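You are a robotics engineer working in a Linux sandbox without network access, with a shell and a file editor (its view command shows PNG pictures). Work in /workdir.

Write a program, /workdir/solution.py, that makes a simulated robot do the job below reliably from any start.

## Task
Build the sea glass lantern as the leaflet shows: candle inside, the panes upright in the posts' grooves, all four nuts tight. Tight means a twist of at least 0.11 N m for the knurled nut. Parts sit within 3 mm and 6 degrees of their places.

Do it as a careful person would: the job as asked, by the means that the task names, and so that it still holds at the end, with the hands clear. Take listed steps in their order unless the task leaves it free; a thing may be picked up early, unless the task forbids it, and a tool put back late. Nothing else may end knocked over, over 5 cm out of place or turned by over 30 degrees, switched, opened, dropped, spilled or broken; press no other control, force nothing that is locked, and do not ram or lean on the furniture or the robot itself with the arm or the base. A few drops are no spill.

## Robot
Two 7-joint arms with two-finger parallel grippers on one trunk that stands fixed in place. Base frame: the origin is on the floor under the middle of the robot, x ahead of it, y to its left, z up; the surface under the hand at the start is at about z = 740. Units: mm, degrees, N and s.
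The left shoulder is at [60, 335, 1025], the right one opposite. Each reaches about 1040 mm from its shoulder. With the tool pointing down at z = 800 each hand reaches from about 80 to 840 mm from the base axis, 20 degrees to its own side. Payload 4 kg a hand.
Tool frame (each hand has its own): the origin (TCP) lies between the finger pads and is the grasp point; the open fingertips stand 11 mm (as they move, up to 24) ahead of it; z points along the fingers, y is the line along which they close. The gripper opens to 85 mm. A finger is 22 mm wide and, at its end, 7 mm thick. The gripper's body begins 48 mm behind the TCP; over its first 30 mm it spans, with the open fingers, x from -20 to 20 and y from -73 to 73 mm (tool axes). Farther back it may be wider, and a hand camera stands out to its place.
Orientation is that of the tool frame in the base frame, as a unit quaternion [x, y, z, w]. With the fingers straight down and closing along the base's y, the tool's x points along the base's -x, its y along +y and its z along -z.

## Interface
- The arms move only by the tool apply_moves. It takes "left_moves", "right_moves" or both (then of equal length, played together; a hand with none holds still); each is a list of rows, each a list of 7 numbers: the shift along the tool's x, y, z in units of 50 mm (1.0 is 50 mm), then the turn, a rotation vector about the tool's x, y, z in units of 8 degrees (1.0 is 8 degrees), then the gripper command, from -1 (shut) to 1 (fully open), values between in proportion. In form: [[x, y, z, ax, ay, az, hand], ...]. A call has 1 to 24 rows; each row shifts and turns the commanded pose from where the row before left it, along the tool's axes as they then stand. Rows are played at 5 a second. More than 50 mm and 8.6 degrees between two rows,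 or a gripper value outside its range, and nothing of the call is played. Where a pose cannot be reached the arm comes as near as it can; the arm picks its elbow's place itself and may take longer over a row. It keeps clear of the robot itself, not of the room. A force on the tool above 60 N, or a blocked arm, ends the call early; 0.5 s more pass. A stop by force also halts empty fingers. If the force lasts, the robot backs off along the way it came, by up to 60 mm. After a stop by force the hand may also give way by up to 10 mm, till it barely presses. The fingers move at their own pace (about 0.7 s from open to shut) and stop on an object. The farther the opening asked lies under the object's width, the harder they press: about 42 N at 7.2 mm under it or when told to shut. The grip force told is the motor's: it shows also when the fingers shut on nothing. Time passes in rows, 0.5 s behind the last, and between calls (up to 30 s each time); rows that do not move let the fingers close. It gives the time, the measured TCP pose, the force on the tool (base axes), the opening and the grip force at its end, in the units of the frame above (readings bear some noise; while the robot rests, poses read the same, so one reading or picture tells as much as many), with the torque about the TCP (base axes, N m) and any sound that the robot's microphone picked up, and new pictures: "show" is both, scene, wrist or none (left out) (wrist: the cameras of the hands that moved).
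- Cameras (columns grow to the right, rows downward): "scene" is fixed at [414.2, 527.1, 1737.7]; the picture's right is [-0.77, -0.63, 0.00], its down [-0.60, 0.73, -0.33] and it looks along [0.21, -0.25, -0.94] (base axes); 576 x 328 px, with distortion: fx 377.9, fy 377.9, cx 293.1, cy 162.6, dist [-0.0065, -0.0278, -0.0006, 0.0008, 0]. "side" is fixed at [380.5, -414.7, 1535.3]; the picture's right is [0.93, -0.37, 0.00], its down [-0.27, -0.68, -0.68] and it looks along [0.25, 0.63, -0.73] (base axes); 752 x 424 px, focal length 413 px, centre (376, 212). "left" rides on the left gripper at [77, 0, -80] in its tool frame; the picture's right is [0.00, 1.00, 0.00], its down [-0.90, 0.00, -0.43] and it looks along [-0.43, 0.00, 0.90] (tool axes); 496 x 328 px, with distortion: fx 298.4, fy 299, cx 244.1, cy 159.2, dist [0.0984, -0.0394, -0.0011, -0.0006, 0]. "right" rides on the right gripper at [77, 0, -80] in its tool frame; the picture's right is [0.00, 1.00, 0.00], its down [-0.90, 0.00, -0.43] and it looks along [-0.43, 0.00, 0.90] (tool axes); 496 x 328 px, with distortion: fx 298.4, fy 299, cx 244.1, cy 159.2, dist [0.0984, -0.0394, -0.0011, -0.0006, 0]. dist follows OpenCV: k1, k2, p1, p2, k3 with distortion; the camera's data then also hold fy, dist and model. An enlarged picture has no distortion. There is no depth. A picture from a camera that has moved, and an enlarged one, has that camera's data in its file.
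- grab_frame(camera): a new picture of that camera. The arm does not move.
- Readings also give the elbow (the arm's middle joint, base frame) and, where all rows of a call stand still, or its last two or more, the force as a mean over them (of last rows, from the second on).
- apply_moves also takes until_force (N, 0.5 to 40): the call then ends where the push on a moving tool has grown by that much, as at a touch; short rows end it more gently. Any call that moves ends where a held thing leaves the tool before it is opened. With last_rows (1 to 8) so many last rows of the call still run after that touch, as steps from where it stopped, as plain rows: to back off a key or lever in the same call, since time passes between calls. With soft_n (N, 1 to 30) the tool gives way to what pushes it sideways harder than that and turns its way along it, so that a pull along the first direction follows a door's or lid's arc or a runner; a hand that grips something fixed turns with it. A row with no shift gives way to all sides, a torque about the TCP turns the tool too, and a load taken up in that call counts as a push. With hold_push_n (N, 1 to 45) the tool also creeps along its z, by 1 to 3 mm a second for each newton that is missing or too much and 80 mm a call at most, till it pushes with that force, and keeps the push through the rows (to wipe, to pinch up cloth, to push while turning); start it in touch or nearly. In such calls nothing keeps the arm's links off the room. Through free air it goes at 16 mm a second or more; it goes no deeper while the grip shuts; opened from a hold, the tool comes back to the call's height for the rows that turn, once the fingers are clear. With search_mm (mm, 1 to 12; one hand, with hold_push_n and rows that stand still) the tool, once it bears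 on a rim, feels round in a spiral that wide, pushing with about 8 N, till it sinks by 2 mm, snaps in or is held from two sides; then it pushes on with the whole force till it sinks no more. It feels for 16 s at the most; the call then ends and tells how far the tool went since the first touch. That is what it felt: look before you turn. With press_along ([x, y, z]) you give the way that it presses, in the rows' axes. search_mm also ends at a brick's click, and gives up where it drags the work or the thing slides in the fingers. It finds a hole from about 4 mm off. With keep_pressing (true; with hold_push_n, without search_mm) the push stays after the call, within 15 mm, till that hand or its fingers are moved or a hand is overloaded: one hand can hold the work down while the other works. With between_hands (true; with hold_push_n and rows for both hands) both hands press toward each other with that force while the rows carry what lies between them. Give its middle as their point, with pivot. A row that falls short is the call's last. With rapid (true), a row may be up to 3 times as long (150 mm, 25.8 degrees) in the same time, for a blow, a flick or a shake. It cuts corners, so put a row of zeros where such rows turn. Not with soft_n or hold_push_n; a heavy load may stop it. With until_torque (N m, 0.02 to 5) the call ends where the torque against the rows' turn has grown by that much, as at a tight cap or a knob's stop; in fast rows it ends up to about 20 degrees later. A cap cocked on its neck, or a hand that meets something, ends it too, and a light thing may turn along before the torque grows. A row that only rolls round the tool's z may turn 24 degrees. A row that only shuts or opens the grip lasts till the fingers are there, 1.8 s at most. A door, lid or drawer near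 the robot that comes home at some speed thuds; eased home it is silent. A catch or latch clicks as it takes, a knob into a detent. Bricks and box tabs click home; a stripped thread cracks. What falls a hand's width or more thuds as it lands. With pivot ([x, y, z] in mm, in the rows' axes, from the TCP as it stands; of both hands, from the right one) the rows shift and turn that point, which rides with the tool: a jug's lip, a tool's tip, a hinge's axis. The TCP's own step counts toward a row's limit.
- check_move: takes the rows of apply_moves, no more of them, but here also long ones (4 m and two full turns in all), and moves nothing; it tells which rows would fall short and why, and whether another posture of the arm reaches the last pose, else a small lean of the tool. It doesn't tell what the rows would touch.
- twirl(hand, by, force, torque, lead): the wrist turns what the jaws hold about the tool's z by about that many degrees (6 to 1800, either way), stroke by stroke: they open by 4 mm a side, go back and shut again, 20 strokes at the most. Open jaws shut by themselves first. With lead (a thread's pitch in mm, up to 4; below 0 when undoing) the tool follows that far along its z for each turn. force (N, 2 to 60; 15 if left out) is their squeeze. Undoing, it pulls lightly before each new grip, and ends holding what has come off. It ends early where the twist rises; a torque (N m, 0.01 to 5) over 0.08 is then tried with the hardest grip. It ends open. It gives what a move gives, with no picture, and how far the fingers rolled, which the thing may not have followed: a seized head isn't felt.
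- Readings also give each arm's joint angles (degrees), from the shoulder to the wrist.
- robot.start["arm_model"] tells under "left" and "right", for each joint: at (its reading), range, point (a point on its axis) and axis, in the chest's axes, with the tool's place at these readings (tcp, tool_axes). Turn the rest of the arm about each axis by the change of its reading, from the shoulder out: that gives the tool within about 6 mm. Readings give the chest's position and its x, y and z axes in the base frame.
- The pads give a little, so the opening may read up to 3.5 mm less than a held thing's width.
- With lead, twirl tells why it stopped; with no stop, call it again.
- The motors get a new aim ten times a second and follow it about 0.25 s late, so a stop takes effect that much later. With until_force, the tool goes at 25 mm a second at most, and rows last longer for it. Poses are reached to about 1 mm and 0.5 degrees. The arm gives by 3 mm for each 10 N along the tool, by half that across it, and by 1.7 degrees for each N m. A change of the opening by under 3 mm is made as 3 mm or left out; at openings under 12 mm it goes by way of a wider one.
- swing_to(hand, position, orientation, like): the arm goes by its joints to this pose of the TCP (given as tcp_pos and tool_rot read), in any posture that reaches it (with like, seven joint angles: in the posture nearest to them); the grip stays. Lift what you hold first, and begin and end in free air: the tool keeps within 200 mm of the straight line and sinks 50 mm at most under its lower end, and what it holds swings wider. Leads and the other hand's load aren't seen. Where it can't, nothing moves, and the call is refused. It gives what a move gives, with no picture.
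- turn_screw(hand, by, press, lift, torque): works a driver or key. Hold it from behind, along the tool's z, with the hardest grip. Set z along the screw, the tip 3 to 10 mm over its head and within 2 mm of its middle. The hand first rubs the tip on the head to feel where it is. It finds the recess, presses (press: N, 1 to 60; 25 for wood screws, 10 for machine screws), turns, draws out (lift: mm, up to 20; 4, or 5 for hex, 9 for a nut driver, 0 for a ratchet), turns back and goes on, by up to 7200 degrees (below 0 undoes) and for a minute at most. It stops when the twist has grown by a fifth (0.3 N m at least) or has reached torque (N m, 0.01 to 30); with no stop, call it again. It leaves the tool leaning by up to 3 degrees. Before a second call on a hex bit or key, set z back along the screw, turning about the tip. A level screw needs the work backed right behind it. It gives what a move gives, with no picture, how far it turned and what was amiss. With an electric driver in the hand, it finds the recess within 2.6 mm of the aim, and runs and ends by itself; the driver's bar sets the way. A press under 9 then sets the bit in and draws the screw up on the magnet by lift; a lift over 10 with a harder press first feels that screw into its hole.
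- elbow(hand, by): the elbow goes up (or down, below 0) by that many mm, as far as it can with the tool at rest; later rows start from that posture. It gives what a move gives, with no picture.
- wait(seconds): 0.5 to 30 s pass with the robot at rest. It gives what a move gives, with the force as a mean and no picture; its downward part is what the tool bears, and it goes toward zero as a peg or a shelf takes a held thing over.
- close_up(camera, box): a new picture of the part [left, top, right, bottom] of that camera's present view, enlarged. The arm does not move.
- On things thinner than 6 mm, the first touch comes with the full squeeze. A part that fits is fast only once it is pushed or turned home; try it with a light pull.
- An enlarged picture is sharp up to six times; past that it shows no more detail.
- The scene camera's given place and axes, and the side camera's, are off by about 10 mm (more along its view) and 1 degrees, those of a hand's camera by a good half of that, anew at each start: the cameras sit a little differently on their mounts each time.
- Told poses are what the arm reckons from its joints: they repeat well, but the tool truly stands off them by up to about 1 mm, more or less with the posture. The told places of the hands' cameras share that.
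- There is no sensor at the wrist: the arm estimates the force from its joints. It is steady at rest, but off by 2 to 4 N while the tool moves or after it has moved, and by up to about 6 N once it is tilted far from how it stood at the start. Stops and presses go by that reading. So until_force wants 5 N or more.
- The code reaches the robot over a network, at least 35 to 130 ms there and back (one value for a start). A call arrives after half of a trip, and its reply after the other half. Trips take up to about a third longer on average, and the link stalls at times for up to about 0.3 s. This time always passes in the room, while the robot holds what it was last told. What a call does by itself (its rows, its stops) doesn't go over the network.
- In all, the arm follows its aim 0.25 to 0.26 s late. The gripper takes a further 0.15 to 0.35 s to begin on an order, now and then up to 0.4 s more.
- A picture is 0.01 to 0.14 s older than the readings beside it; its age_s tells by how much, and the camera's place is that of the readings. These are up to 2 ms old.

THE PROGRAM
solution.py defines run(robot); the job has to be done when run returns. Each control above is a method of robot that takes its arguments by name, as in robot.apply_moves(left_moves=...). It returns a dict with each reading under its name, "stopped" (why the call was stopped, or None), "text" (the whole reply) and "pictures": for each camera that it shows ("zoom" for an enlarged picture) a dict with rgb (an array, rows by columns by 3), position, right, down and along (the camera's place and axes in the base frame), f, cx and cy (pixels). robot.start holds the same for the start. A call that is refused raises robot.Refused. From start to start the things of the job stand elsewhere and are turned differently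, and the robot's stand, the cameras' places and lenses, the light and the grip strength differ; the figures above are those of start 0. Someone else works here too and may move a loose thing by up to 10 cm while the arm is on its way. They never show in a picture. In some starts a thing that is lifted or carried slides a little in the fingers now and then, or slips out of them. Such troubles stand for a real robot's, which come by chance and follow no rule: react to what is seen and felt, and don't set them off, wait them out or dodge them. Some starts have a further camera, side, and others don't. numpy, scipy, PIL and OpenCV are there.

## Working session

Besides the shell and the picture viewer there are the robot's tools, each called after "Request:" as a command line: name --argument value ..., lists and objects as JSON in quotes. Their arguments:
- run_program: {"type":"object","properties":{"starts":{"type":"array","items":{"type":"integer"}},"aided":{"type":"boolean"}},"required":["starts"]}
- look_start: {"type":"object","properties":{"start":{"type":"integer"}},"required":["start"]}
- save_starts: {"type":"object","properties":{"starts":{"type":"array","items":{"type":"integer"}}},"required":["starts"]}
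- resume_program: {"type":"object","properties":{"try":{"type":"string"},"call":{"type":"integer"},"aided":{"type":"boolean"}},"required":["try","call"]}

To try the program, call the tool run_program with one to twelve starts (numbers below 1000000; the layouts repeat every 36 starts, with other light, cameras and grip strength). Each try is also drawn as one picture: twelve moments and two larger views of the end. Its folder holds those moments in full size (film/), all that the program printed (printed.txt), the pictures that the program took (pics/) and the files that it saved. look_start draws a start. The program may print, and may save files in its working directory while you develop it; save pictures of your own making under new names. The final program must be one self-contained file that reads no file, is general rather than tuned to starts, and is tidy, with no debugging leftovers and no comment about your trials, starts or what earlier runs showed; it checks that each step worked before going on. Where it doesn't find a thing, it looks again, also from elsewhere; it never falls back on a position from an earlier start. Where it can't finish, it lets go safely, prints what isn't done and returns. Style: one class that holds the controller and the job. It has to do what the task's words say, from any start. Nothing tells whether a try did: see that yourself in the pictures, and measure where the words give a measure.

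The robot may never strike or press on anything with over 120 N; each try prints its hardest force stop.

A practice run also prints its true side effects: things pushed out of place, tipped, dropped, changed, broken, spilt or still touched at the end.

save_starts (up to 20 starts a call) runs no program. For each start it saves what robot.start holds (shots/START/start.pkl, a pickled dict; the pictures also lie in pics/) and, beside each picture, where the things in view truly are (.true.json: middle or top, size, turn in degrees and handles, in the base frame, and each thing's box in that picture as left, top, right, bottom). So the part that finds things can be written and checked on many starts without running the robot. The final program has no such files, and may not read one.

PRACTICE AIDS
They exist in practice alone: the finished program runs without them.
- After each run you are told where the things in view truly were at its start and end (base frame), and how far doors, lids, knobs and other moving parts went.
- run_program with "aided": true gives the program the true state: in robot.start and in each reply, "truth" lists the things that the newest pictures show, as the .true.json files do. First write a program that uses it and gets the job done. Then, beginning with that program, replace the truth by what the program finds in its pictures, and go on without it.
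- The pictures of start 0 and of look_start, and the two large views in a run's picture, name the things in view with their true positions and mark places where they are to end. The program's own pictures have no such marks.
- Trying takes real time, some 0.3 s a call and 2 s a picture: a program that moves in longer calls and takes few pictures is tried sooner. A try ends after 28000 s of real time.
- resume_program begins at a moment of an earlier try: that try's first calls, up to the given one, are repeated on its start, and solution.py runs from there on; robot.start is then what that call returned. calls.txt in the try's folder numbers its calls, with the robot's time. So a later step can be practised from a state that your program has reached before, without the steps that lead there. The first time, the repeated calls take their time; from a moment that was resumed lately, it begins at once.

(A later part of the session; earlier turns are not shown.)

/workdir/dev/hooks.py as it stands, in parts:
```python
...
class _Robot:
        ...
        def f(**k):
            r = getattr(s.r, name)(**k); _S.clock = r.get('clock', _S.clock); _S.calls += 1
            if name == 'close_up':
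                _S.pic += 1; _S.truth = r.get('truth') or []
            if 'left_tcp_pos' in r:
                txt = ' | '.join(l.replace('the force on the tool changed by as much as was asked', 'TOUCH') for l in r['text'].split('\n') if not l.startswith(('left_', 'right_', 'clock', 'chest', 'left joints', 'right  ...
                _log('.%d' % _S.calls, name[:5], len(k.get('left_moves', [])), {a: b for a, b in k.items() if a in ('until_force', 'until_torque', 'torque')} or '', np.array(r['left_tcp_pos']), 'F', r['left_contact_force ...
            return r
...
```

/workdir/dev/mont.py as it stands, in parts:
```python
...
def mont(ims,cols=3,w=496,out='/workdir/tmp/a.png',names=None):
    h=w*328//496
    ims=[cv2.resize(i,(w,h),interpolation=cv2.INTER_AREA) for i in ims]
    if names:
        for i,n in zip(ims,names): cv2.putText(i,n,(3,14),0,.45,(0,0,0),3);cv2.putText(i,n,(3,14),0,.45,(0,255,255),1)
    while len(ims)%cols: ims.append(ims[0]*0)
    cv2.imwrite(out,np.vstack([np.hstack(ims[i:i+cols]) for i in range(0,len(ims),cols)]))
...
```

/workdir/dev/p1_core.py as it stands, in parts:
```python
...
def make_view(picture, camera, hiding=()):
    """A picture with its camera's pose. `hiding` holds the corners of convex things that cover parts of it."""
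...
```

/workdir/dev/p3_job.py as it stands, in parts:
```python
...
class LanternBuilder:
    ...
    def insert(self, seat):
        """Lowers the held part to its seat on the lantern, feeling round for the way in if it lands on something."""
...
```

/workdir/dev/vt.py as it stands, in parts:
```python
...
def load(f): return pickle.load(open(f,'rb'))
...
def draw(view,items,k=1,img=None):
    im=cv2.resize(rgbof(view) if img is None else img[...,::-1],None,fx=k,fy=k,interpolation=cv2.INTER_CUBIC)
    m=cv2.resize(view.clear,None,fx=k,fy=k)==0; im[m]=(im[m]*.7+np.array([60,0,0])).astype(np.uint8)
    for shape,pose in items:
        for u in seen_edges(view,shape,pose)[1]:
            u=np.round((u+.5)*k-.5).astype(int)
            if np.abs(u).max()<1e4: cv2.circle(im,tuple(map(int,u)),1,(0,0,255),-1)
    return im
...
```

```bash
cd /workdir; cat dev/hooks.py dev/x_touch.py dev/ed.py dev/build.py; ls runs/011_start36 | head -30; grep TOUCH runs/011_start*/log.txt; grep -n "slid" runs/011_start36/log.txt | head
```

```text
# ======== DEV HOOKS
import pickle as _pk, time as _tm, traceback as _tb
np.set_printoptions(precision=2, suppress=True, linewidth=200)
_S = Record(n=0, log=None, clock=0, t0=_tm.time(), truth=[], fits=[], depth=0)
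def _log(*a):
    if _S.log is None: _S.log = open('log.txt', 'w')
    print('%6.1f' % _S.clock + ' ' * _S.depth, *a, file=_S.log, flush=True)
def _ps(P): return 'None' if P is None else '%s y%.1f t%.1f' % (P[:3, 3], heading(P[:3, 0]), tilt_of(P))
_mv, _fit = make_view, fit
def make_view(picture, camera, hiding=()):
    v = _mv(picture, camera, hiding); _S.n += 1; v.n = _S.n
    _pk.dump(dict(n=_S.pic, f=picture['f'], cx=picture['cx'], cy=picture['cy'], camera=camera, hiding=list(hiding), tool=_S.me.tool, width=_S.me.width), open('v%03d.pk' % _S.n, 'wb'))
    return v
def fit(views, shape, pose, *a, **k):
    s, P = _fit(views, shape, pose, *a, **k); _S.fits.append(([v.n for v in views], shape, s, P, pose)); return s, P
class _Robot:
    def __init__(s, r): s.r = r; s.start = r.start; s.Refused = r.Refused; _S.pic = 0; _S.calls = 0
    def __getattr__(s, name):
        def f(**k):
            r = getattr(s.r, name)(**k); _S.clock = r.get('clock', _S.clock); _S.calls += 1
            if name == 'close_up':
                _S.pic += 1; _S.truth = r.get('truth') or []
            if 'left_tcp_pos' in r:
                txt = ' | '.join(l.replace('the force on the tool changed by as much as was asked', 'TOUCH') for l in r['text'].split('\n') if not l.startswith(('left_', 'right_', 'clock', 'chest', 'left joints', 'right joints')))
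                _log('.%d' % _S.calls, name[:5], len(k.get('left_moves', [])), {a: b for a, b in k.items() if a in ('until_force', 'until_torque', 'torque')} or '', np.array(r['left_tcp_pos']), 'F', r['left_contact_force'], 'T', r['left_ft_torque'], 'w', r['left_grip_width'], r['left_grasp_force'], np.round(r['left_joint angles']).astype(int).tolist(), txt)
            return r
        return f
def _wrap(name):
    fn = getattr(LanternBuilder, name)
    def g(self, *a, **k):
        _S.me = self; n0 = len(_S.fits); part = a[0] if a and hasattr(a[0], 'kind') else self.held
        before = part.hold.copy() if name == 'gauge' else self.base.pose if name == 'sight_lantern' else None
        if name in ('mount_part', 'tighten'):
            _pk.dump({k: v for k, v in vars(self).items() if k != 'robot'}, open('state%d.pk' % _S.calls, 'wb'))
        if name not in _QUIET: _log('>', name, part.kind.name if part else getattr(a[0], 'name', '') if a else '', 'rt%.0f' % (_tm.time() - _S.t0))
        _S.depth += 1; r = None
        try:
            r = fn(self, *a, **k); return r
        except RuntimeError as e:
            _log('!!', name, e); raise
        finally:
            _S.depth -= 1
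            best = {}
            for vs, shape, s, P, P0 in _S.fits[n0:]:
                key = (tuple(vs), id(shape))
                if key not in best or s > best[key][2]: best[key] = (vs, shape, s, P, P0)
            del _S.fits[n0:]
            if name != 'survey':
                for vs, shape, s, P, P0 in best.values():
                    nm = getattr(shape, 'name', '?'); T = [t for t in _S.truth if (nm if nm != '?' else 'base') in t['name']]
                    T = min(T, key=lambda t: norm(np.array(t['centre'][:2]) - P[:2, 3])) if T else None
                    _log('=', name, nm, 'v', vs, '%.2f' % s, _ps(P), *(('TRUE', T['centre'][:2], T['foot_top_z'][0], T.get('yaw'), T.get('tilt')) if T else ()))
                    _pk.dump((vs, shape.edges.astype(np.float32), shape.solids, s, P, P0, name, nm), open('fits.pk', 'ab'))
            if name == 'survey':
                _log('= base', _ps(self.base.pose))
                for p in self.loose: _log('= loose', p.kind.name, p.colour, _ps(p.pose))
            if name == 'plan': _log('= plan', r and ('%.1f' % r.cost, 'pick', _ps(part.pose @ r.lean @ r.grip), 'place', _ps(r.goal @ r.grip), 'lean', turn_of(r.lean)[0].round()))
            if name == 'gauge':
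                c = apply(inv(before), (0, 0, 13)); _log('= slid', part.kind.name, apply(part.hold, c) - (0, 0, 13), turn_of(part.hold @ inv(before)), 'foot', (part.hold - before)[:3, 3])
            if name == 'sight_lantern': _log('= moved', (self.base.pose - before)[:3, 3], '%.2f' % turn_of(self.base.pose @ inv(before))[2], r)
    setattr(LanternBuilder, name, g)
_QUIET = ('sight', 'gauge', 'plan', 'sight_lantern', 'sight_nut')
for _n in 'calibrate survey examine sight sight_lantern read_label gauge plan take insert set_down shift_over draw_base_near mount_part sight_nut tighten recover is_seated'.split():
    if hasattr(LanternBuilder, _n): _wrap(_n)
_run = run
def run(robot):
    try: _run(_Robot(robot))
    except Exception: print(_tb.format_exc()[-1500:])
    print('clock', _S.clock, 'real %.0f' % (_tm.time() - _S.t0), 'pics', _S.n)

_rl = LanternBuilder.read_label
def _touch(self):
    if self.board[0, 3] < 670:
        self.set_fingers(22)
        for pitch in (0, 45, -25, 65, 0):
            g = shift(420, 520, 740) @ grip(22, (0, 0, 0), turn(z=100), pitch)
            self.travel(shift(z=22) @ g); self.settle(shift(z=20) @ g)
            self.press(shift(z=6) @ g, 0.6, 6)
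            r = self.call('wait', seconds=1)
            _log('TOUCH', pitch, self.width, apply(self.tool, (0, 0, fingertip(22) - 11))[2] - 740, r['left_contact_force'])
            self.glide(shift(z=10) @ self.tool); r = self.call('wait', seconds=1); _log('TOUCH free', r['left_contact_force'])
        self.set_fingers(85)
    _rl(self)
LanternBuilder.read_label = _touch
import re
def sub(f,old,new):
    p=f'/workdir/dev/{f}.py'; s=open(p).read(); assert s.count(old)==1,(s.count(old),old); open(p,'w').write(s.replace(old,new))
def put(f,text,after=None):
    """replace (or add after another) a def by name"""
    p=f'/workdir/dev/{f}.py'; s=open(p).read(); text=text.strip('\n')+'\n'
    ind,name=re.match(r'( *)def (\w+)',text).groups()
    def span(n):
        m=re.search(r'^%sdef %s\(.*\n(?:(?:%s +.*|)\n)*'%(ind,n,ind),s,re.M)
        return m and (m.start(),m.start()+len(m.group().rstrip('\n'))+1)
    if span(name): a,b=span(name); s=s[:a]+text+s[b:]
    else: a,b=span(after); s=s[:b]+('\n' if ind else '\n\n')+text+s[b:]
    open(p,'w').write(s)
def drop(f,name,ind='    '):
    p=f'/workdir/dev/{f}.py'; s=open(p).read()
    m=re.search(r'^%sdef %s\(.*\n(?:(?:%s +.*|)\n)*'%(ind,name,ind),s,re.M); open(p,'w').write(s[:m.start()]+s[m.end():])
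A,B,C='p1_core','p2_parts','p3_job'
import sys
parts=[open(f'/workdir/dev/{n}.py').read() for n in ('p1_core','p2_parts','p3_job')]
src=parts[0]+''.join(p.split('\n',1)[1] for p in parts[1:])
for extra in sys.argv[1:]: src+=open(f'/workdir/dev/{extra}.py').read()
open('/workdir/solution.py','w').write(src); compile(src,'solution.py','exec'); print(len(src.split('\n')),'lines')
calls.txt
film
film.png
fits.pk
log.txt
pics
printed.txt
solution.py
state192.pk
state313.pk
state434.pk
state71.pk
v001.pk
v002.pk
v003.pk
v004.pk
v005.pk
v006.pk
v007.pk
v008.pk
v009.pk
v010.pk
v011.pk
v012.pk
v013.pk
v014.pk
v015.pk
v016.pk
v017.pk
v018.pk
runs/011_start36/log.txt:  71.7 .25 apply 24 {'until_force': 6} [420.  520.2 763.9] F [0.7, 0.9, 0.7] T [-0.22, 0.07, 0.22] w 22.0 0.1 [4, 47, 47, 115, -52, 42, -23] stopped in row 18 (left hand): TOUCH; the commanded pose now lies on the row's line, as far along as the tool got
runs/011_start36/log.txt:  73.3 TOUCH 0 22.0 10.763859976113167 [0.7, 1.0, 0.5]
runs/011_start36/log.txt:  75.8 TOUCH free [2.0, 1.4, -0.9]
runs/011_start36/log.txt:  86.2 .33 apply 24 {'until_force': 6} [421.5 510.7 764.6] F [2.2, -0.3, 0.8] T [0.06, 0.11, 0.52] w 22.0 0.1 [44, 71, 63, 117, -29, 29, -76] stopped in row 14 (left hand): TOUCH; the commanded pose now lies on the row's line, as far along as the tool got
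runs/011_start36/log.txt:  87.7 TOUCH 45 22.0 15.205537983786144 [2.1, -0.2, 0.5]
runs/011_start36/log.txt:  90.3 TOUCH free [3.4, 0.3, -1.2]
runs/011_start36/log.txt: 103.1 .42 apply 24 {'until_force': 6} [418.9 525.6 766.5] F [0.3, 1.1, 0.8] T [-0.11, -0.06, -0.18] w 22.0 0.1 [-18, 53, 42, 104, -56, 69, -10] stopped in row 15 (left hand): TOUCH; the commanded pose now lies on the row's line, as far along as the tool got
runs/011_start36/log.txt: 104.7 TOUCH -25 22.0 14.50390450681789 [0.3, 1.1, 0.7]
runs/011_start36/log.txt: 107.3 TOUCH free [0.2, 0.5, 0.8]
runs/011_start36/log.txt: 120.8 .51 apply 23 {'until_force': 6} [423.  507.4 759.7] F [2.7, 0.7, -0.1] T [0.42, 0.18, 0.8] w 22.0 0.1 [55, 91, 67, 109, -23, 41, -94] stopped in row 15 (left hand): TOUCH; the commanded pose now lies on the row's line, as far along as the tool got
runs/011_start36/log.txt: 122.4 TOUCH 65 22.0 14.124820576026423 [2.7, 0.7, -0.4]
runs/011_start36/log.txt: 125.0 TOUCH free [2.7, -0.2, -1.6]
runs/011_start36/log.txt: 137.1 .59 apply 22 {'until_force': 6} [420.1 520.2 763.8] F [0.8, 1.5, 2.0] T [-0.21, 0.07, -0.07] w 22.0 0.1 [1, 45, 44, 115, -50, 40, -25] stopped in row 19 (left hand): TOUCH; the commanded pose now lies on the row's line, as far along as the tool got
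runs/011_start36/log.txt: 138.7 TOUCH 0 22.0 10.563674388693357 [1.2, 1.6, 1.5]
runs/011_start36/log.txt: 141.2 TOUCH free [1.2, 0.4, 0.5]
runs/011_start36/log.txt: 171.0   .90 apply 8 {'until_force': 6} [591.4 306.1 826.3] F [-0.6, -0.3, 3.1] T [0.01, 0.12, 0.13] w 37.6 25.5 [2, 38, 9, 101, -32, 34, 74] stopped in row 4 (left hand): TOUCH; the commanded pose now lies on the row's line, as far along as the tool got
runs/011_start36/log.txt: 182.3   .102 apply 9 {'until_force': 6} [591.8 307.  826. ] F [0.7, 1.0, 2.5] T [-0.02, 0.26, -0.07] w 37.6 25.9 [1, 38, 9, 101, -32, 34, 73] stopped in row 4 (left hand): TOUCH; the commanded pose now lies on the row's line, as far along as the tool got
runs/011_start36/log.txt: 187.8   .107 apply 9 {'until_force': 6} [592.4 307.  825.8] F [-1.0, -0.3, 5.4] T [0.11, 0.27, -0.06] w 37.6 26.1 [1, 38, 9, 101, -32, 34, 73] stopped in row 4 (left hand): TOUCH; the commanded pose now lies on the row's line, as far along as the tool got
runs/011_start36/log.txt: 193.2   .112 apply 9 {'until_force': 6} [593.  307.8 826. ] F [-1.1, 2.4, 3.2] T [-0.15, 0.03, -0.1] w 37.6 26.2 [1, 38, 8, 101, -31, 34, 73] stopped in row 4 (left hand): TOUCH; the commanded pose now lies on the row's line, as far along as the tool got
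runs/011_start36/log.txt: 198.6   .117 apply 9 {'until_force': 6} [592.9 307.5 826. ] F [-1.1, 2.1, -0.2] T [-0.43, -0.16, -0.06] w 37.6 25.2 [1, 38, 8, 101, -31, 34, 73] stopped in row 4 (left hand): TOUCH; the commanded pose now lies on the row's line, as far along as the tool got
runs/011_start36/log.txt: 204.2   .122 apply 9 {'until_force': 6} [592.  307.6 825.4] F [-0.9, 0.7, 2.6] T [-0.08, -0.1, -0.11] w 37.6 25.9 [1, 38, 8, 100, -31, 34, 72] stopped in row 5 (left hand): TOUCH; the commanded pose now lies on the row's line, as far along as the tool got
runs/011_start36/log.txt: 209.6   .127 apply 9 {'until_force': 6} [592.6 307.  826.2] F [-0.6, 0.6, 3.2] T [-0.09, 0.1, -0.1] w 37.6 25.1 [1, 38, 8, 101, -31, 34, 73] stopped in row 4 (left hand): TOUCH; the commanded pose now lies on the row's line, as far along as the tool got
runs/011_start36/log.txt: 215.1   .132 apply 9 {'until_force': 6} [592.8 306.7 826.1] F [0.1, 0.2, 4.1] T [-0.04, 0.3, 0.04] w 37.6 26.1 [0, 38, 8, 100, -31, 34, 72] stopped in row 5 (left hand): TOUCH; the commanded pose now lies on the row's line, as far along as the tool got
runs/011_start36/log.txt: 225.5   .144 apply 7 {'until_force': 6} [593.7 305.2 825. ] F [-0.9, 0.3, 4.3] T [0.01, 0.06, 0.02] w 37.6 25.4 [2, 39, 8, 99, -28, 36, 68] stopped in row 4 (left hand): TOUCH; the commanded pose now lies on the row's line, as far along as the tool got
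runs/011_start36/log.txt: 231.0   .149 apply 7 {'until_force': 6} [591.5 307.1 824.8] F [0.3, 2.4, 2.4] T [-0.15, 0.07, -0.14] w 37.6 25.7 [0, 38, 7, 100, -28, 35, 70] stopped in row 5 (left hand): TOUCH; the commanded pose now lies on the row's line, as far along as the tool got
runs/011_start36/log.txt: 236.4   .154 apply 6 {'until_force': 6} [590.1 304.6 824.2] F [-0.1, 1.1, 1.9] T [-0.12, 0.02, -0.04] w 37.6 25.5 [1, 38, 8, 99, -27, 36, 68] stopped in row 4 (left hand): TOUCH; the commanded pose now lies on the row's line, as far along as the tool got
runs/011_start36/log.txt: 241.8   .159 apply 7 {'until_force': 6} [590.5 303.7 824.6] F [-0.1, 0.6, 0.5] T [-0.16, -0.01, -0.11] w 37.6 26.0 [1, 38, 7, 100, -27, 35, 68] stopped in row 5 (left hand): TOUCH; the commanded pose now lies on the row's line, as far along as the tool got
runs/011_start36/log.txt: 247.1   .164 apply 7 {'until_force': 6} [593.6 300.3 825.3] F [-0.6, 0.2, 1.7] T [0.01, 0.02, -0.18] w 37.6 25.3 [1, 38, 7, 99, -27, 35, 68] stopped in row 4 (left hand): TOUCH; the commanded pose now lies on the row's line, as far along as the tool got
runs/011_start36/log.txt: 252.5   .169 apply 7 {'until_force': 6} [594.1 304.1 825.9] F [0.0, 1.9, 3.0] T [-0.14, 0.09, -0.07] w 37.6 25.7 [0, 38, 6, 99, -27, 36, 69] stopped in row 4 (left hand): TOUCH; the commanded pose now lies on the row's line, as far along as the tool got
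runs/011_start36/log.txt: 334.8   .211 apply 6 {'until_force': 6} [591.  304.3 824.8] F [0.1, 0.7, 2.3] T [-0.1, 0.18, -0.05] w 37.6 25.4 [12, 40, 25, 100, -44, 41, 82] stopped in row 4 (left hand): TOUCH; the commanded pose now lies on the row's line, as far along as the tool got
runs/011_start36/log.txt: 345.4   .223 apply 7 {'until_force': 6} [591.7 305.  825.1] F [0.4, 1.2, 2.3] T [-0.04, 0.17, -0.14] w 37.6 25.5 [12, 40, 24, 100, -43, 41, 81] stopped in row 5 (left hand): TOUCH; the commanded pose now lies on the row's line, as far along as the tool got
runs/011_start36/log.txt: 350.7   .228 apply 7 {'until_force': 6} [591.4 303.3 825.3] F [-2.2, 0.8, 4.4] T [-0.02, 0.16, 0.1] w 37.6 26.0 [12, 40, 24, 100, -43, 40, 82] stopped in row 4 (left hand): TOUCH; the commanded pose now lies on the row's line, as far along as the tool got
runs/011_start36/log.txt: 356.1   .233 apply 7 {'until_force': 6} [592.  304.8 824.6] F [-1.4, 1.8, 3.3] T [-0.13, 0.03, -0.06] w 37.6 25.9 [12, 40, 24, 100, -42, 40, 80] stopped in row 4 (left hand): TOUCH; the commanded pose now lies on the row's line, as far along as the tool got
runs/011_start36/log.txt: 361.7   .238 apply 7 {'until_force': 6} [591.  306.6 824.8] F [0.6, 0.1, 2.5] T [0.05, 0.19, -0.17] w 37.6 26.0 [11, 39, 23, 100, -43, 40, 82] stopped in row 5 (left hand): TOUCH; the commanded pose now lies on the row's line, as far along as the tool got
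runs/011_start36/log.txt: 366.8   .243 apply 6 {'until_force': 6} [590.5 305.  824.1] F [0.1, 0.8, -0.2] T [-0.14, -0.01, 0.0] w 37.6 25.7 [11, 40, 23, 100, -42, 40, 81] stopped in row 3 (left hand): TOUCH; the commanded pose now lies on the row's line, as far along as the tool got
runs/011_start36/log.txt: 372.0   .248 apply 7 {'until_force': 6} [591.  304.8 824.6] F [0.4, -0.2, 1.3] T [-0.06, 0.11, 0.16] w 37.6 26.4 [11, 39, 23, 100, -42, 40, 80] stopped in row 3 (left hand): TOUCH; the commanded pose now lies on the row's line, as far along as the tool got
< truncated lines 175-216 >
...ns/011_start45/log.txt: 171.6   .111 apply 6 {'until_force': 6} [653.6 238.6 825. ] F [1.1, 0.3, 2.1] T [0.13, 0.4, -0.25] w 37.7 24.7 [3, 46, 0, 83, -17, 43, 62] stopped in row 4 (left hand): TOUCH; the commanded pose now lies on the row's line, as far along as the tool got
runs/011_start45/log.txt: 177.4   .116 apply 6 {'until_force': 6} [653.6 241.5 825.3] F [0.5, 0.1, -0.1] T [0.07, 0.3, -0.24] w 37.7 24.7 [2, 46, 0, 83, -16, 43, 62] stopped in row 4 (left hand): TOUCH; the commanded pose now lies on the row's line, as far along as the tool got
runs/011_start45/log.txt: 188.8   .128 apply 6 {'until_force': 6} [655.9 242.1 825.1] F [1.3, -1.1, 1.6] T [0.5, 0.34, 0.16] w 37.7 24.5 [2, 46, 0, 82, -16, 44, 62] stopped in row 4 (left hand): TOUCH; the commanded pose now lies on the row's line, as far along as the tool got
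runs/011_start45/log.txt: 194.6   .133 apply 6 {'until_force': 6} [652.7 243.5 824.6] F [2.2, -1.4, 0.4] T [0.61, 0.41, 0.19] w 37.7 24.3 [2, 45, -1, 83, -16, 43, 62] stopped in row 5 (left hand): TOUCH; the commanded pose now lies on the row's line, as far along as the tool got
runs/011_start45/log.txt: 200.3   .138 apply 6 {'until_force': 6} [652.1 242.7 824.6] F [1.1, 0.8, -1.2] T [0.09, 0.23, -0.06] w 37.7 24.7 [2, 45, -1, 83, -16, 43, 62] stopped in row 4 (left hand): TOUCH; the commanded pose now lies on the row's line, as far along as the tool got
runs/011_start45/log.txt: 206.3   .143 apply 6 {'until_force': 6} [652.3 238.6 825.1] F [1.4, 0.2, 0.2] T [0.05, 0.35, 0.01] w 37.7 25.0 [2, 45, -1, 83, -16, 42, 61] stopped in row 4 (left hand): TOUCH; the commanded pose now lies on the row's line, as far along as the tool got
runs/011_start45/log.txt: 212.1   .148 apply 6 {'until_force': 6} [654.6 238.4 825.6] F [1.0, 0.4, 1.6] T [0.06, 0.47, -0.04] w 37.7 24.8 [2, 46, -1, 83, -16, 43, 62] stopped in row 4 (left hand): TOUCH; the commanded pose now lies on the row's line, as far along as the tool got
runs/011_start45/log.txt: 217.8   .153 apply 6 {'until_force': 6} [655.  241.2 825.4] F [2.2, 0.0, 0.3] T [0.25, 0.62, 0.12] w 37.7 24.8 [2, 46, -1, 83, -16, 43, 62] stopped in row 4 (left hand): TOUCH; the commanded pose now lies on the row's line, as far along as the tool got
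runs/011_start45/log.txt: 303.3   .195 apply 6 {'until_force': 6} [652.7 243.7 824.5] F [1.1, 0.0, 0.6] T [0.2, 0.29, 0.01] w 38.0 24.4 [4, 45, 3, 83, -20, 44, 65] stopped in row 5 (left hand): TOUCH; the commanded pose now lies on the row's line, as far along as the tool got
runs/011_start45/log.txt: 314.6   .207 apply 6 {'until_force': 6} [652.3 243.4 824.9] F [0.4, -0.6, 0.7] T [0.3, 0.43, 0.04] w 38.0 24.2 [4, 45, 2, 83, -19, 43, 64] stopped in row 4 (left hand): TOUCH; the commanded pose now lies on the row's line, as far along as the tool got
runs/011_start45/log.txt: 320.6   .212 apply 6 {'until_force': 6} [654.7 243.  824.8] F [0.8, -0.7, -0.1] T [0.25, 0.41, 0.02] w 38.0 25.2 [4, 46, 3, 83, -19, 43, 64] stopped in row 5 (left hand): TOUCH; the commanded pose now lies on the row's line, as far along as the tool got
runs/011_start45/log.txt: 326.5   .217 apply 6 {'until_force': 6} [652.7 244.2 824.7] F [0.0, 1.7, 2.0] T [0.09, 0.27, -0.09] w 38.0 24.6 [4, 45, 2, 83, -19, 43, 64] stopped in row 5 (left hand): TOUCH; the commanded pose now lies on the row's line, as far along as the tool got
runs/011_start45/log.txt: 332.4   .222 apply 6 {'until_force': 6} [651.3 243.7 824.7] F [1.5, -1.2, 1.7] T [0.34, 0.45, -0.01] w 38.0 24.6 [4, 45, 2, 84, -19, 43, 64] stopped in row 5 (left hand): TOUCH; the commanded pose now lies on the row's line, as far along as the tool got
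runs/011_start45/log.txt: 338.3   .227 apply 6 {'until_force': 6} [651.6 243.5 824.5] F [1.6, 0.0, -0.5] T [0.23, 0.55, -0.04] w 38.0 24.7 [4, 45, 2, 84, -19, 43, 64] stopped in row 4 (left hand): TOUCH; the commanded pose now lies on the row's line, as far along as the tool got
runs/011_start45/log.txt: 344.1   .232 apply 6 {'until_force': 6} [652.  241.3 824.6] F [1.0, -0.2, 0.8] T [0.07, 0.4, -0.05] w 38.0 24.7 [4, 45, 2, 83, -18, 43, 64] stopped in row 4 (left hand): TOUCH; the commanded pose now lies on the row's line, as far along as the tool got
runs/011_start45/log.txt: 350.1   .237 apply 6 {'until_force': 6} [652.3 243.4 824.5] F [0.2, -0.6, 0.8] T [0.22, 0.53, 0.17] w 38.0 24.8 [3, 45, 2, 83, -18, 44, 64] stopped in row 5 (left hand): TOUCH; the commanded pose now lies on the row's line, as far along as the tool got
runs/011_start45/log.txt: 361.5   .249 apply 6 {'until_force': 6} [653.4 244.3 824.4] F [1.3, -1.5, 0.8] T [0.58, 0.24, -0.16] w 38.0 24.8 [3, 46, 1, 83, -18, 43, 64] stopped in row 5 (left hand): TOUCH; the commanded pose now lies on the row's line, as far along as the tool got
runs/011_start45/log.txt: 367.5   .254 apply 6 {'until_force': 6} [652.  246.4 824.3] F [0.7, 0.0, -0.1] T [0.38, 0.39, -0.11] w 38.0 25.0 [2, 45, 1, 84, -18, 43, 64] stopped in row 5 (left hand): TOUCH; the commanded pose now lies on the row's line, as far along as the tool got
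runs/011_start45/log.txt: 373.5   .259 apply 6 {'until_force': 6} [651.  245.1 824.1] F [1.3, 0.7, 0.2] T [0.26, 0.49, -0.09] w 38.0 24.4 [3, 45, 1, 84, -18, 42, 63] stopped in row 5 (left hand): TOUCH; the commanded pose now lies on the row's line, as far along as the tool got
runs/011_start45/log.txt: 379.2   .264 apply 6 {'until_force': 6} [650.  241.6 824.9] F [1.4, -0.6, 0.7] T [0.26, 0.42, -0.08] w 38.0 24.6 [3, 45, 1, 84, -17, 43, 63] stopped in row 4 (left hand): TOUCH; the commanded pose now lies on the row's line, as far along as the tool got
runs/011_start45/log.txt: 385.4   .269 apply 6 {'until_force': 6} [652.6 240.6 824.7] F [0.6, -0.7, 0.0] T [0.32, 0.34, 0.01] w 38.0 24.5 [3, 46, 1, 83, -17, 43, 62] stopped in row 5 (left hand): TOUCH; the commanded pose now lies on the row's line, as far along as the tool got
runs/011_start45/log.txt: 391.3   .274 apply 7 {'until_force': 6} [654.9 243.1 825. ] F [1.3, -1.5, 0.6] T [0.38, 0.35, -0.02] w 38.0 24.5 [3, 46, 0, 83, -17, 43, 63] stopped in row 5 (left hand): TOUCH; the commanded pose now lies on the row's line, as far along as the tool got
runs/011_start45/log.txt: 474.9   .316 apply 6 {'until_force': 6} [652.2 244.  824.9] F [1.1, -0.8, 0.9] T [0.46, 0.57, -0.03] w 38.0 25.0 [3, 45, 2, 83, -19, 43, 64] stopped in row 4 (left hand): TOUCH; the commanded pose now lies on the row's line, as far along as the tool got
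runs/011_start45/log.txt: 486.4   .328 apply 6 {'until_force': 6} [653.3 244.1 825. ] F [0.5, -0.8, 1.1] T [0.28, 0.4, 0.1] w 38.0 24.9 [3, 45, 2, 83, -19, 43, 64] stopped in row 4 (left hand): TOUCH; the commanded pose now lies on the row's line, as far along as the tool got
runs/011_start45/log.txt: 492.2   .333 apply 6 {'until_force': 6} [653.9 243.9 825.3] F [0.5, 1.3, 0.0] T [0.09, 0.35, 0.14] w 38.0 24.5 [3, 45, 2, 83, -19, 43, 64] stopped in row 5 (left hand): TOUCH; the commanded pose now lies on the row's line, as far along as the tool got
runs/011_start45/log.txt: 498.1   .338 apply 6 {'until_force': 6} [653.  245.2 825. ] F [0.3, 1.0, 0.2] T [0.2, 0.34, -0.16] w 38.0 24.9 [2, 45, 1, 84, -19, 43, 65] stopped in row 5 (left hand): TOUCH; the commanded pose now lies on the row's line, as far along as the tool got
runs/011_start45/log.txt: 503.9   .343 apply 6 {'until_force': 6} [651.3 244.4 824.8] F [1.5, 1.2, 1.3] T [0.28, 0.69, -0.22] w 38.0 24.6 [3, 45, 1, 84, -19, 43, 64] stopped in row 5 (left hand): TOUCH; the commanded pose now lies on the row's line, as far along as the tool got
runs/011_start45/log.txt: 509.6   .348 apply 6 {'until_force': 6} [651.3 243.6 825.1] F [0.3, 0.8, 1.7] T [0.47, 0.59, -0.09] w 38.0 24.6 [2, 45, 1, 84, -19, 43, 64] stopped in row 4 (left hand): TOUCH; the commanded pose now lies on the row's line, as far along as the tool got
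runs/011_start45/log.txt: 515.5   .353 apply 6 {'until_force': 6} [653.3 241.8 825.3] F [1.4, -0.1, -0.8] T [0.28, 0.57, -0.03] w 38.0 24.2 [3, 46, 1, 83, -18, 44, 63] stopped in row 5 (left hand): TOUCH; the commanded pose now lies on the row's line, as far along as the tool got
runs/011_start45/log.txt: 521.3   .358 apply 7 {'until_force': 6} [652.6 244.1 825.3] F [1.4, 0.7, -0.6] T [0.38, 0.39, -0.26] w 38.0 24.7 [2, 45, 0, 83, -19, 43, 64] stopped in row 4 (left hand): TOUCH; the commanded pose now lies on the row's line, as far along as the tool got
runs/011_start45/log.txt: 532.7   .370 apply 6 {'until_force': 6} [655.1 245.5 825.1] F [1.4, 0.5, 0.8] T [0.18, 0.26, -0.09] w 38.0 24.9 [2, 46, 0, 83, -18, 43, 63] stopped in row 4 (left hand): TOUCH; the commanded pose now lies on the row's line, as far along as the tool got
runs/011_start45/log.txt: 538.4   .375 apply 6 {'until_force': 6} [652.4 245.3 824.6] F [1.3, -0.8, 1.5] T [0.37, 0.38, -0.04] w 38.0 25.2 [2, 45, 0, 84, -18, 43, 64] stopped in row 4 (left hand): TOUCH; the commanded pose now lies on the row's line, as far along as the tool got
runs/011_start45/log.txt: 544.5   .380 apply 6 {'until_force': 6} [652.1 243.6 824.9] F [1.9, 0.2, 1.2] T [0.28, 0.58, -0.03] w 38.0 24.8 [2, 45, 0, 84, -17, 43, 63] stopped in row 5 (left hand): TOUCH; the commanded pose now lies on the row's line, as far along as the tool got
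runs/011_start45/log.txt: 550.2   .385 apply 6 {'until_force': 6} [651.4 243.1 824.5] F [1.4, 1.4, -0.2] T [0.04, 0.35, -0.02] w 38.0 24.6 [2, 45, 0, 84, -17, 42, 63] stopped in row 5 (left hand): TOUCH; the commanded pose now lies on the row's line, as far along as the tool got
runs/011_start45/log.txt: 555.9   .390 apply 6 {'until_force': 6} [654.1 240.7 825.3] F [1.3, 0.6, 1.3] T [0.13, 0.27, -0.05] w 38.0 24.6 [2, 46, 0, 83, -17, 43, 62] stopped in row 4 (left hand): TOUCH; the commanded pose now lies on the row's line, as far along as the tool got
runs/011_start45/log.txt: 561.8   .395 apply 7 {'until_force': 6} [655.4 242.6 826. ] F [0.8, -0.3, 1.3] T [0.34, 0.47, -0.03] w 38.0 24.6 [2, 46, -1, 83, -17, 43, 63] stopped in row 5 (left hand): TOUCH; the commanded pose now lies on the row's line, as far along as the tool got
runs/011_start45/log.txt: 646.6   .437 apply 6 {'until_force': 6} [653.  244.  824.5] F [1.6, -0.1, 0.1] T [0.32, 0.48, -0.08] w 38.0 24.7 [4, 45, 3, 84, -20, 43, 66] stopped in row 5 (left hand): TOUCH; the commanded pose now lies on the row's line, as far along as the tool got
runs/011_start45/log.txt: 657.9   .449 apply 6 {'until_force': 6} [652.3 243.4 824.5] F [1.6, 0.3, -0.4] T [0.26, 0.26, -0.08] w 38.0 24.4 [4, 45, 3, 84, -20, 43, 65] stopped in row 4 (left hand): TOUCH; the commanded pose now lies on the row's line, as far along as the tool got
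runs/011_start45/log.txt: 663.7   .454 apply 6 {'until_force': 6} [654.3 243.1 825.3] F [1.2, 0.9, -0.3] T [0.28, 0.27, 0.01] w 38.0 24.5 [4, 46, 3, 83, -20, 44, 65] stopped in row 4 (left hand): TOUCH; the commanded pose now lies on the row's line, as far along as the tool got
runs/011_start45/log.txt: 669.4   .459 apply 6 {'until_force': 6} [652.5 244.7 824.8] F [1.5, -0.4, 0.6] T [0.41, 0.35, -0.04] w 38.0 25.1 [4, 45, 3, 84, -20, 43, 65] stopped in row 4 (left hand): TOUCH; the commanded pose now lies on the row's line, as far along as the tool got
runs/011_start45/log.txt: 675.4   .464 apply 6 {'until_force': 6} [652.9 244.6 824.5] F [1.7, 0.2, -0.6] T [0.3, 0.33, -0.01] w 38.0 24.8 [4, 45, 3, 83, -20, 44, 65] stopped in row 5 (left hand): TOUCH; the commanded pose now lies on the row's line, as far along as the tool got
runs/011_start45/log.txt: 681.1   .469 apply 6 {'until_force': 6} [652.1 243.1 824.7] F [1.7, -0.7, -0.9] T [0.44, 0.44, -0.05] w 38.0 24.7 [4, 45, 3, 84, -20, 43, 65] stopped in row 4 (left hand): TOUCH; the commanded pose now lies on the row's line, as far along as the tool got
runs/011_start45/log.txt: 686.7   .474 apply 6 {'until_force': 6} [652.8 242.3 825.4] F [1.3, 0.3, 0.4] T [0.29, 0.41, -0.04] w 38.0 24.0 [4, 45, 2, 84, -20, 43, 65] stopped in row 4 (left hand): TOUCH; the commanded pose now lies on the row's line, as far along as the tool got
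runs/011_start45/log.txt: 692.4   .479 apply 6 {'until_force': 6} [653.9 241.5 825.2] F [1.1, 0.3, 0.4] T [0.19, 0.4, -0.09] w 38.0 25.0 [4, 45, 3, 83, -19, 43, 64] stopped in row 4 (left hand): TOUCH; the commanded pose now lies on the row's line, as far along as the tool got
runs/011_start45/log.txt: 703.6   .491 apply 6 {'until_force': 6} [654.8 243.5 825. ] F [1.6, 0.0, -0.2] T [0.25, 0.4, 0.06] w 38.0 24.5 [4, 45, 2, 83, -19, 43, 64] stopped in row 4 (left hand): TOUCH; the commanded pose now lies on the row's line, as far along as the tool got
runs/011_start45/log.txt: 709.6   .496 apply 6 {'until_force': 6} [654.5 245.6 824.8] F [1.6, 0.1, -0.7] T [0.23, 0.35, -0.01] w 38.0 24.8 [3, 45, 2, 84, -19, 43, 65] stopped in row 5 (left hand): TOUCH; the commanded pose now lies on the row's line, as far along as the tool got
runs/011_start45/log.txt: 715.5   .501 apply 6 {'until_force': 6} [651.4 244.2 824.5] F [2.1, 0.0, -0.2] T [0.28, 0.43, -0.09] w 38.0 24.9 [3, 45, 2, 84, -19, 43, 65] stopped in row 5 (left hand): TOUCH; the commanded pose now lies on the row's line, as far along as the tool got
runs/011_start45/log.txt: 721.6   .506 apply 6 {'until_force': 6} [651.5 241.2 824.9] F [1.7, -1.0, 0.4] T [0.44, 0.47, 0.06] w 38.0 25.1 [4, 45, 2, 84, -18, 43, 64] stopped in row 5 (left hand): TOUCH; the commanded pose now lies on the row's line, as far along as the tool got
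runs/011_start45/log.txt: 727.4   .511 apply 6 {'until_force': 6} [654.2 239.8 825.5] F [1.3, -0.7, 1.5] T [0.31, 0.41, -0.14] w 38.0 25.1 [3, 46, 1, 83, -19, 44, 64] stopped in row 4 (left hand): TOUCH; the commanded pose now lies on the row's line, as far along as the tool got
runs/011_start45/log.txt: 733.4   .516 apply 6 {'until_force': 6} [654.9 243.  825.6] F [1.3, -0.9, 3.2] T [0.43, 0.49, -0.05] w 38.0 25.2 [3, 46, 1, 83, -18, 43, 64] stopped in row 5 (left hand): TOUCH; the commanded pose now lies on the row's line, as far along as the tool got
105: 163.9   = slid candle [ 1.12  0.03 -0.78] [-0.02 -1.77 -0.  ] foot [ 0.3   0.04 -1.04]
117: 174.5   = slid candle [ 0.53 -0.02 -0.47] [-0.02 -0.63  0.  ] foot [ 0.24 -0.01 -0.56]
159: 218.2   = slid candle [-1.61  0.04  1.53] [0.02 2.18 0.  ] foot [-0.65  0.03  1.81]
200: 257.3   = slid candle [-0.14  0.02  0.16] [-0.02  0.04 -0.  ] foot [-0.12  0.03  0.16]
246: 327.3   = slid candle [-0.21  0.02  0.27] [-0.03 -0.1   0.  ] foot [-0.25  0.03  0.26]
258: 338.0   = slid candle [ 0.1   0.01 -0.07] [-0.02 -0.07 -0.  ] foot [ 0.07  0.02 -0.07]
300: 380.3   = slid candle [-0.01  0.01  0.05] [0.   0.05 0.  ] foot [0.02 0.01 0.06]
341: 419.4   = slid candle [-0.12  0.05  0.15] [ 0.02  0.09 -0.  ] foot [-0.07  0.04  0.16]
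387: 487.8   = slid candle [-0.14  0.04  0.28] [-0.02 -0.52  0.  ] foot [-0.38  0.05  0.21]
399: 498.1   = slid candle [-0.12 -0.    0.11] [-0.01  0.15  0.  ] foot [-0.04  0.    0.13]
```

```bash
cd /workdir; sed -n 84,122p runs/011_start36/log.txt | sed 's/; the commanded.*//; s/ T \[[^]]*\]//' | cut -c1-190
```

```text
 142.8 > read_label  rt130
 147.6  .64 apply 21  [565.3 303.9 999.1] F [1.8, 1.1, 0.8] w 84.8 0.1 [28, 15, 32, 106, -17, 37, 16] 
 147.6  = sight_lantern ? v [10] 0.80 [593.81 301.54 752.  ] y2.2 t0.0 TRUE [594.0, 303.0] 752.0 -178.0 0
 147.6  = sight_lantern ? v [11, 12] 0.83 [593.82 301.63 752.21] y2.2 t0.0 TRUE [594.0, 303.0] 752.0 -178.0 0
 147.6  = moved [-0.42 -0.11  0.21] -0.03 True
 147.6 > draw_base_near  rt137
 147.6 > mount_part candle rt137
 147.6  > examine candle rt137
 150.9   .72 apply 9  [750.7 109.1 940.2] F [0.3, 1.3, 1.3] w 84.8 0.1 [25, 56, 25, 38, -22, 76, 8] 
 150.9   = sight candle v [17] 0.95 [745.86 109.12 752.  ] y0.3 t0.0 TRUE [746.0, 109.0] 752.0 90.0 0
 150.9  = plan ('1.5', 'pick', '[742.88 109.9  792.49] y-14.7 t165.0', 'place', '[591.56 303.72 816.7 ] y-42.8 t165.0', 'lean', np.float64(0.0))
 150.9  > take candle rt140
 154.0   .74 apply 6  [742.5 108.9 853.1] F [1.1, 0.7, 0.0] w 52.0 0.2 [28, 56, 25, 57, -25, 56, 10] 
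 154.0   = sight candle v [18] 0.94 [745.74 108.77 752.  ] y1.0 t0.0 TRUE [746.0, 109.0] 752.0 90.0 0
 155.1   .76 apply 2  [742.5 109.5 824.7] F [1.2, 1.1, 0.5] w 52.0 0.0 [28, 58, 25, 59, -25, 53, 10] 
 157.1   .77 apply 7 {'until_force': 8} [743.6 109.5 792.5] F [-0.3, 0.7, 0.8] w 52.0 0.1 [28, 60, 24, 60, -26, 49, 10] 
 159.0   .78 apply 1  [743.5 109.6 792.6] F [-0.2, 0.8, 0.8] w 37.6 25.7 [28, 60, 24, 60, -26, 49, 10] 
 160.6   .79 apply 5  [743.3 109.5 821.9] F [-0.8, 0.1, -1.1] w 37.6 25.3 [28, 58, 24, 59, -25, 52, 9] 
 160.6  > insert candle rt152
 163.9   .81 apply 13  [592.8 349.2 956.1] F [0.5, 1.3, 0.0] w 37.6 26.0 [2, 28, 16, 89, -23, 57, 66] 
 163.9   = gauge candle v [20] 0.73 [594.54 347.75 916.58] y-27.5 t2.0 TRUE [595.0, 348.0] 915.0 61.0 0
 163.9   = slid candle [ 1.12  0.03 -0.78] [-0.02 -1.77 -0.  ] foot [ 0.3   0.04 -1.04]
 163.9   = sight_lantern ? v [21] 0.82 [593.62 302.34 752.21] y-177.7 t0.0 TRUE [594.0, 303.0] 752.0 -178.0 0
 163.9   = sight_lantern ? v [22, 23] 0.80 [593.53 302.61 752.64] y-177.7 t0.0 TRUE [594.0, 303.0] 752.0 -178.0 0
 163.9   = moved [-0.29  0.99  0.43] 0.02 True
 166.7   .86 apply 7  [590.6 304.  830. ] F [0.8, 0.8, 0.3] w 37.6 25.6 [1, 37, 9, 101, -33, 35, 74] 
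 167.7   .87 apply 2  [590.9 306.2 825.7] F [-0.8, 1.8, 4.8] w 37.6 25.5 [2, 38, 9, 101, -32, 35, 74] 
 168.6   .88 apply 2  [590.8 306.  825.7] F [-3.8, 2.3, 8.8] w 37.6 25.5 [2, 38, 9, 101, -32, 35, 74] 
 169.6   .89 apply 2  [591.2 306.1 825.8] F [-3.8, 2.9, 14.0] w 37.6 25.5 [2, 38, 9, 101, -32, 35, 74] 
 171.0   .90 apply 8 {'until_force': 6} [591.4 306.1 826.3] F [-0.6, -0.3, 3.1] w 37.6 25.5 [2, 38, 9, 101, -32, 34, 74] stopped in row 4 (left hand): TOUCH
 172.0   .91 apply 2  [591.  305.7 826.2] F [-3.3, 0.7, 10.0] w 37.6 25.8 [1, 38, 9, 100, -32, 35, 74] 
 174.5   .93 apply 9  [472.1 265.6 948.6] F [1.6, 0.9, -0.4] w 37.6 26.0 [9, 13, 11, 114, -22, 43, 60] 
 174.5   = gauge candle v [25] 0.74 [474.97 262.69 909.82] y-28.1 t0.2 TRUE [474.0, 264.0] 907.0 61.0 2
 174.5   = slid candle [ 0.53 -0.02 -0.47] [-0.02 -0.63  0.  ] foot [ 0.24 -0.01 -0.56]
 174.5   = sight_lantern ? v [26] 0.81 [594.4  302.02 752.64] y-177.7 t0.0 TRUE [594.0, 303.0] 752.0 -178.0 0
 174.5   = sight_lantern ? v [27, 28] 0.87 [594.16 302.35 752.53] y-177.7 t0.0 TRUE [594.0, 303.0] 752.0 -178.0 0
 174.5   = moved [ 0.63 -0.26 -0.11] 0.08 True
 177.9   .98 apply 10  [590.7 305.1 829.6] F [0.9, 1.9, 1.3] w 37.6 25.5 [1, 37, 8, 101, -33, 34, 74] 
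 178.9   .99 apply 2  [591.  305.9 826.3] F [-0.8, 1.2, 6.6] w 37.6 25.3 [1, 38, 9, 101, -33, 34, 74] 
```

```bash
cd /workdir; cat dev/vt.py dev/mont.py; ls runs/011_start36/pics | sed -n '1,6p'
```

```text
import sys,pickle,glob,time; sys.path.insert(0,'/workdir/dev')
from p1_core import *
from mont import mont
np.set_printoptions(precision=2,suppress=True,linewidth=170)
NOM=np.eye(4); NOM[:3,:3]=np.array([[0,1,0],[-.9026,0,-.4304],[-.4304,0,.9026]]).T; NOM[:3,:3]=Rotation.from_matrix(NOM[:3,:3]).as_matrix(); NOM[:3,3]=77,0,-80.4
def load(f): return pickle.load(open(f,'rb'))
def told(p):
    T=np.eye(4); T[:3,:3]=Rotation.from_matrix(np.array([p['right'],p['down'],p['along']]).T).as_matrix(); T[:3,3]=p['position']; return T
def rgbof(view): return (np.clip(cv2.cvtColor(view.lab,cv2.COLOR_Lab2BGR),0,1)*255).astype(np.uint8)
def draw(view,items,k=1,img=None):
    im=cv2.resize(rgbof(view) if img is None else img[...,::-1],None,fx=k,fy=k,interpolation=cv2.INTER_CUBIC)
    m=cv2.resize(view.clear,None,fx=k,fy=k)==0; im[m]=(im[m]*.7+np.array([60,0,0])).astype(np.uint8)
    for shape,pose in items:
        for u in seen_edges(view,shape,pose)[1]:
            u=np.round((u+.5)*k-.5).astype(int)
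            if np.abs(u).max()<1e4: cv2.circle(im,tuple(map(int,u)),1,(0,0,255),-1)
    return im
def ortho(view,pose,xr,yr,res,grid=5):
    xs=np.arange(xr[0],xr[1],res); ys=np.arange(yr[0],yr[1],res); X,Y=np.meshgrid(xs,ys)
    u=project(view,apply(pose,np.dstack([X,Y,0*X])))[0]
    return sample(rgbof(view),u,cv2.BORDER_CONSTANT)
def ticks(im,xr,yr,res,grid=5,fine=1):
    im=im.copy()
    for x in np.arange(np.ceil(xr[0]/fine)*fine,xr[1],fine):
        c=int(round((x-xr[0])/res)); big=abs(x%grid)<1e-6
        im[:(12 if big else 5),c]=(0,0,255)
        if big: im[::6,c]=(0,0,255); cv2.putText(im,'%g'%x,(c+2,22),0,.4,(0,0,255))
    for y in np.arange(np.ceil(yr[0]/fine)*fine,yr[1],fine):
        c=int(round((y-yr[0])/res)); big=abs(y%grid)<1e-6
        im[c,:(12 if big else 5)]=(0,0,255)
        if big: im[c,::6]=(0,0,255); cv2.putText(im,'%g'%y,(14,c+4),0,.4,(0,0,255))
    return im
import sys,glob,pickle,cv2,numpy as np,os
def mont(ims,cols=3,w=496,out='/workdir/tmp/a.png',names=None):
    h=w*328//496
    ims=[cv2.resize(i,(w,h),interpolation=cv2.INTER_AREA) for i in ims]
    if names:
        for i,n in zip(ims,names): cv2.putText(i,n,(3,14),0,.45,(0,0,0),3);cv2.putText(i,n,(3,14),0,.45,(0,255,255),1)
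    while len(ims)%cols: ims.append(ims[0]*0)
    cv2.imwrite(out,np.vstack([np.hstack(ims[i:i+cols]) for i in range(0,len(ims),cols)]))
if __name__=='__main__':
    cols,w=int(sys.argv[1]),int(sys.argv[2]); fs=sys.argv[3:]
    ims=[pickle.load(open(f,'rb'))['rgb'][...,::-1].copy() if f.endswith('pkl') else cv2.imread(f) for f in fs]
    mont(ims,cols,w,names=[os.path.basename(f)[:-4] for f in fs])
000_left.json
000_left.png
000_right.json
000_right.png
000_scene.json
000_scene.png
```

```bash
cd /workdir; cat > dev/fv.py <<'E'
"""fv.py RUN [cols width] v1 v2 ... : views with their fits drawn"""
import sys; sys.path.insert(0,'/workdir/dev')
from vt import *
from p3_job import *
def rundir(r):
    return sorted(glob.glob('/workdir/runs/%s*'%r))[0] if '_' not in r or not glob.glob('/workdir/runs/'+r) else '/workdir/runs/'+r
def getview(d,n):
    m=load('%s/v%03d.pk'%(d,n)); f=sorted(glob.glob(d+'/pics/*_zoom.png'),key=lambda s:int(s.split('/')[-1].split('_')[0]))[m['n']-1]
    rgb=cv2.imread(f)[...,::-1]; v=make_view(dict(rgb=rgb,f=m['f'],cx=m['cx'],cy=m['cy']),m['camera'],m['hiding']); v.rgb=rgb; v.tool=m['tool']; v.width=m['width']; v.n=n; return v
def getfits(d):
    out=[]
    with open(d+'/fits.pk','rb') as f:
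        while True:
            try: out.append(pickle.load(f))
            except EOFError: return out
if __name__=='__main__':
    d=rundir(sys.argv[1]); cols,w=int(sys.argv[2]),int(sys.argv[3]); F=getfits(d); ims=[]; names=[]
    for a in sys.argv[4:]:
        n=int(a.rstrip('r')); v=getview(d,n); mine=[f for f in F if n in f[0]] if a[-1]!='r' else []
        ims.append(draw(v,[(Record(edges=f[1].astype(float),solids=f[2]),f[4]) for f in mine],2,v.rgb.copy())); names.append('%d '%n+' '.join('%s %.2f'%(f[7],f[3]) for f in mine))
    mont(ims,cols,w,names=names)
E
cat > dev/lg.sh <<'E'
#!/bin/bash
# lg.sh RUN from to
sed -n "$2,$3p" /workdir/runs/$1/log.txt | sed 's/; the commanded.*//; s/ T \[[^]]*\]//; s/np.float64//; s/stopped in row/row/; s/ (left hand)//; s/  */ /g; s/\[-\?[0-9]*\(, -\?[0-9]*\)\{6\}\]//; s/until_force/uf/' | cut -c1-${4:-170}
E
chmod +x dev/lg.sh; python3 dev/fv.py 011_start36 3 600 20 21 22 25 26 26r
```

```text
(no output)
```

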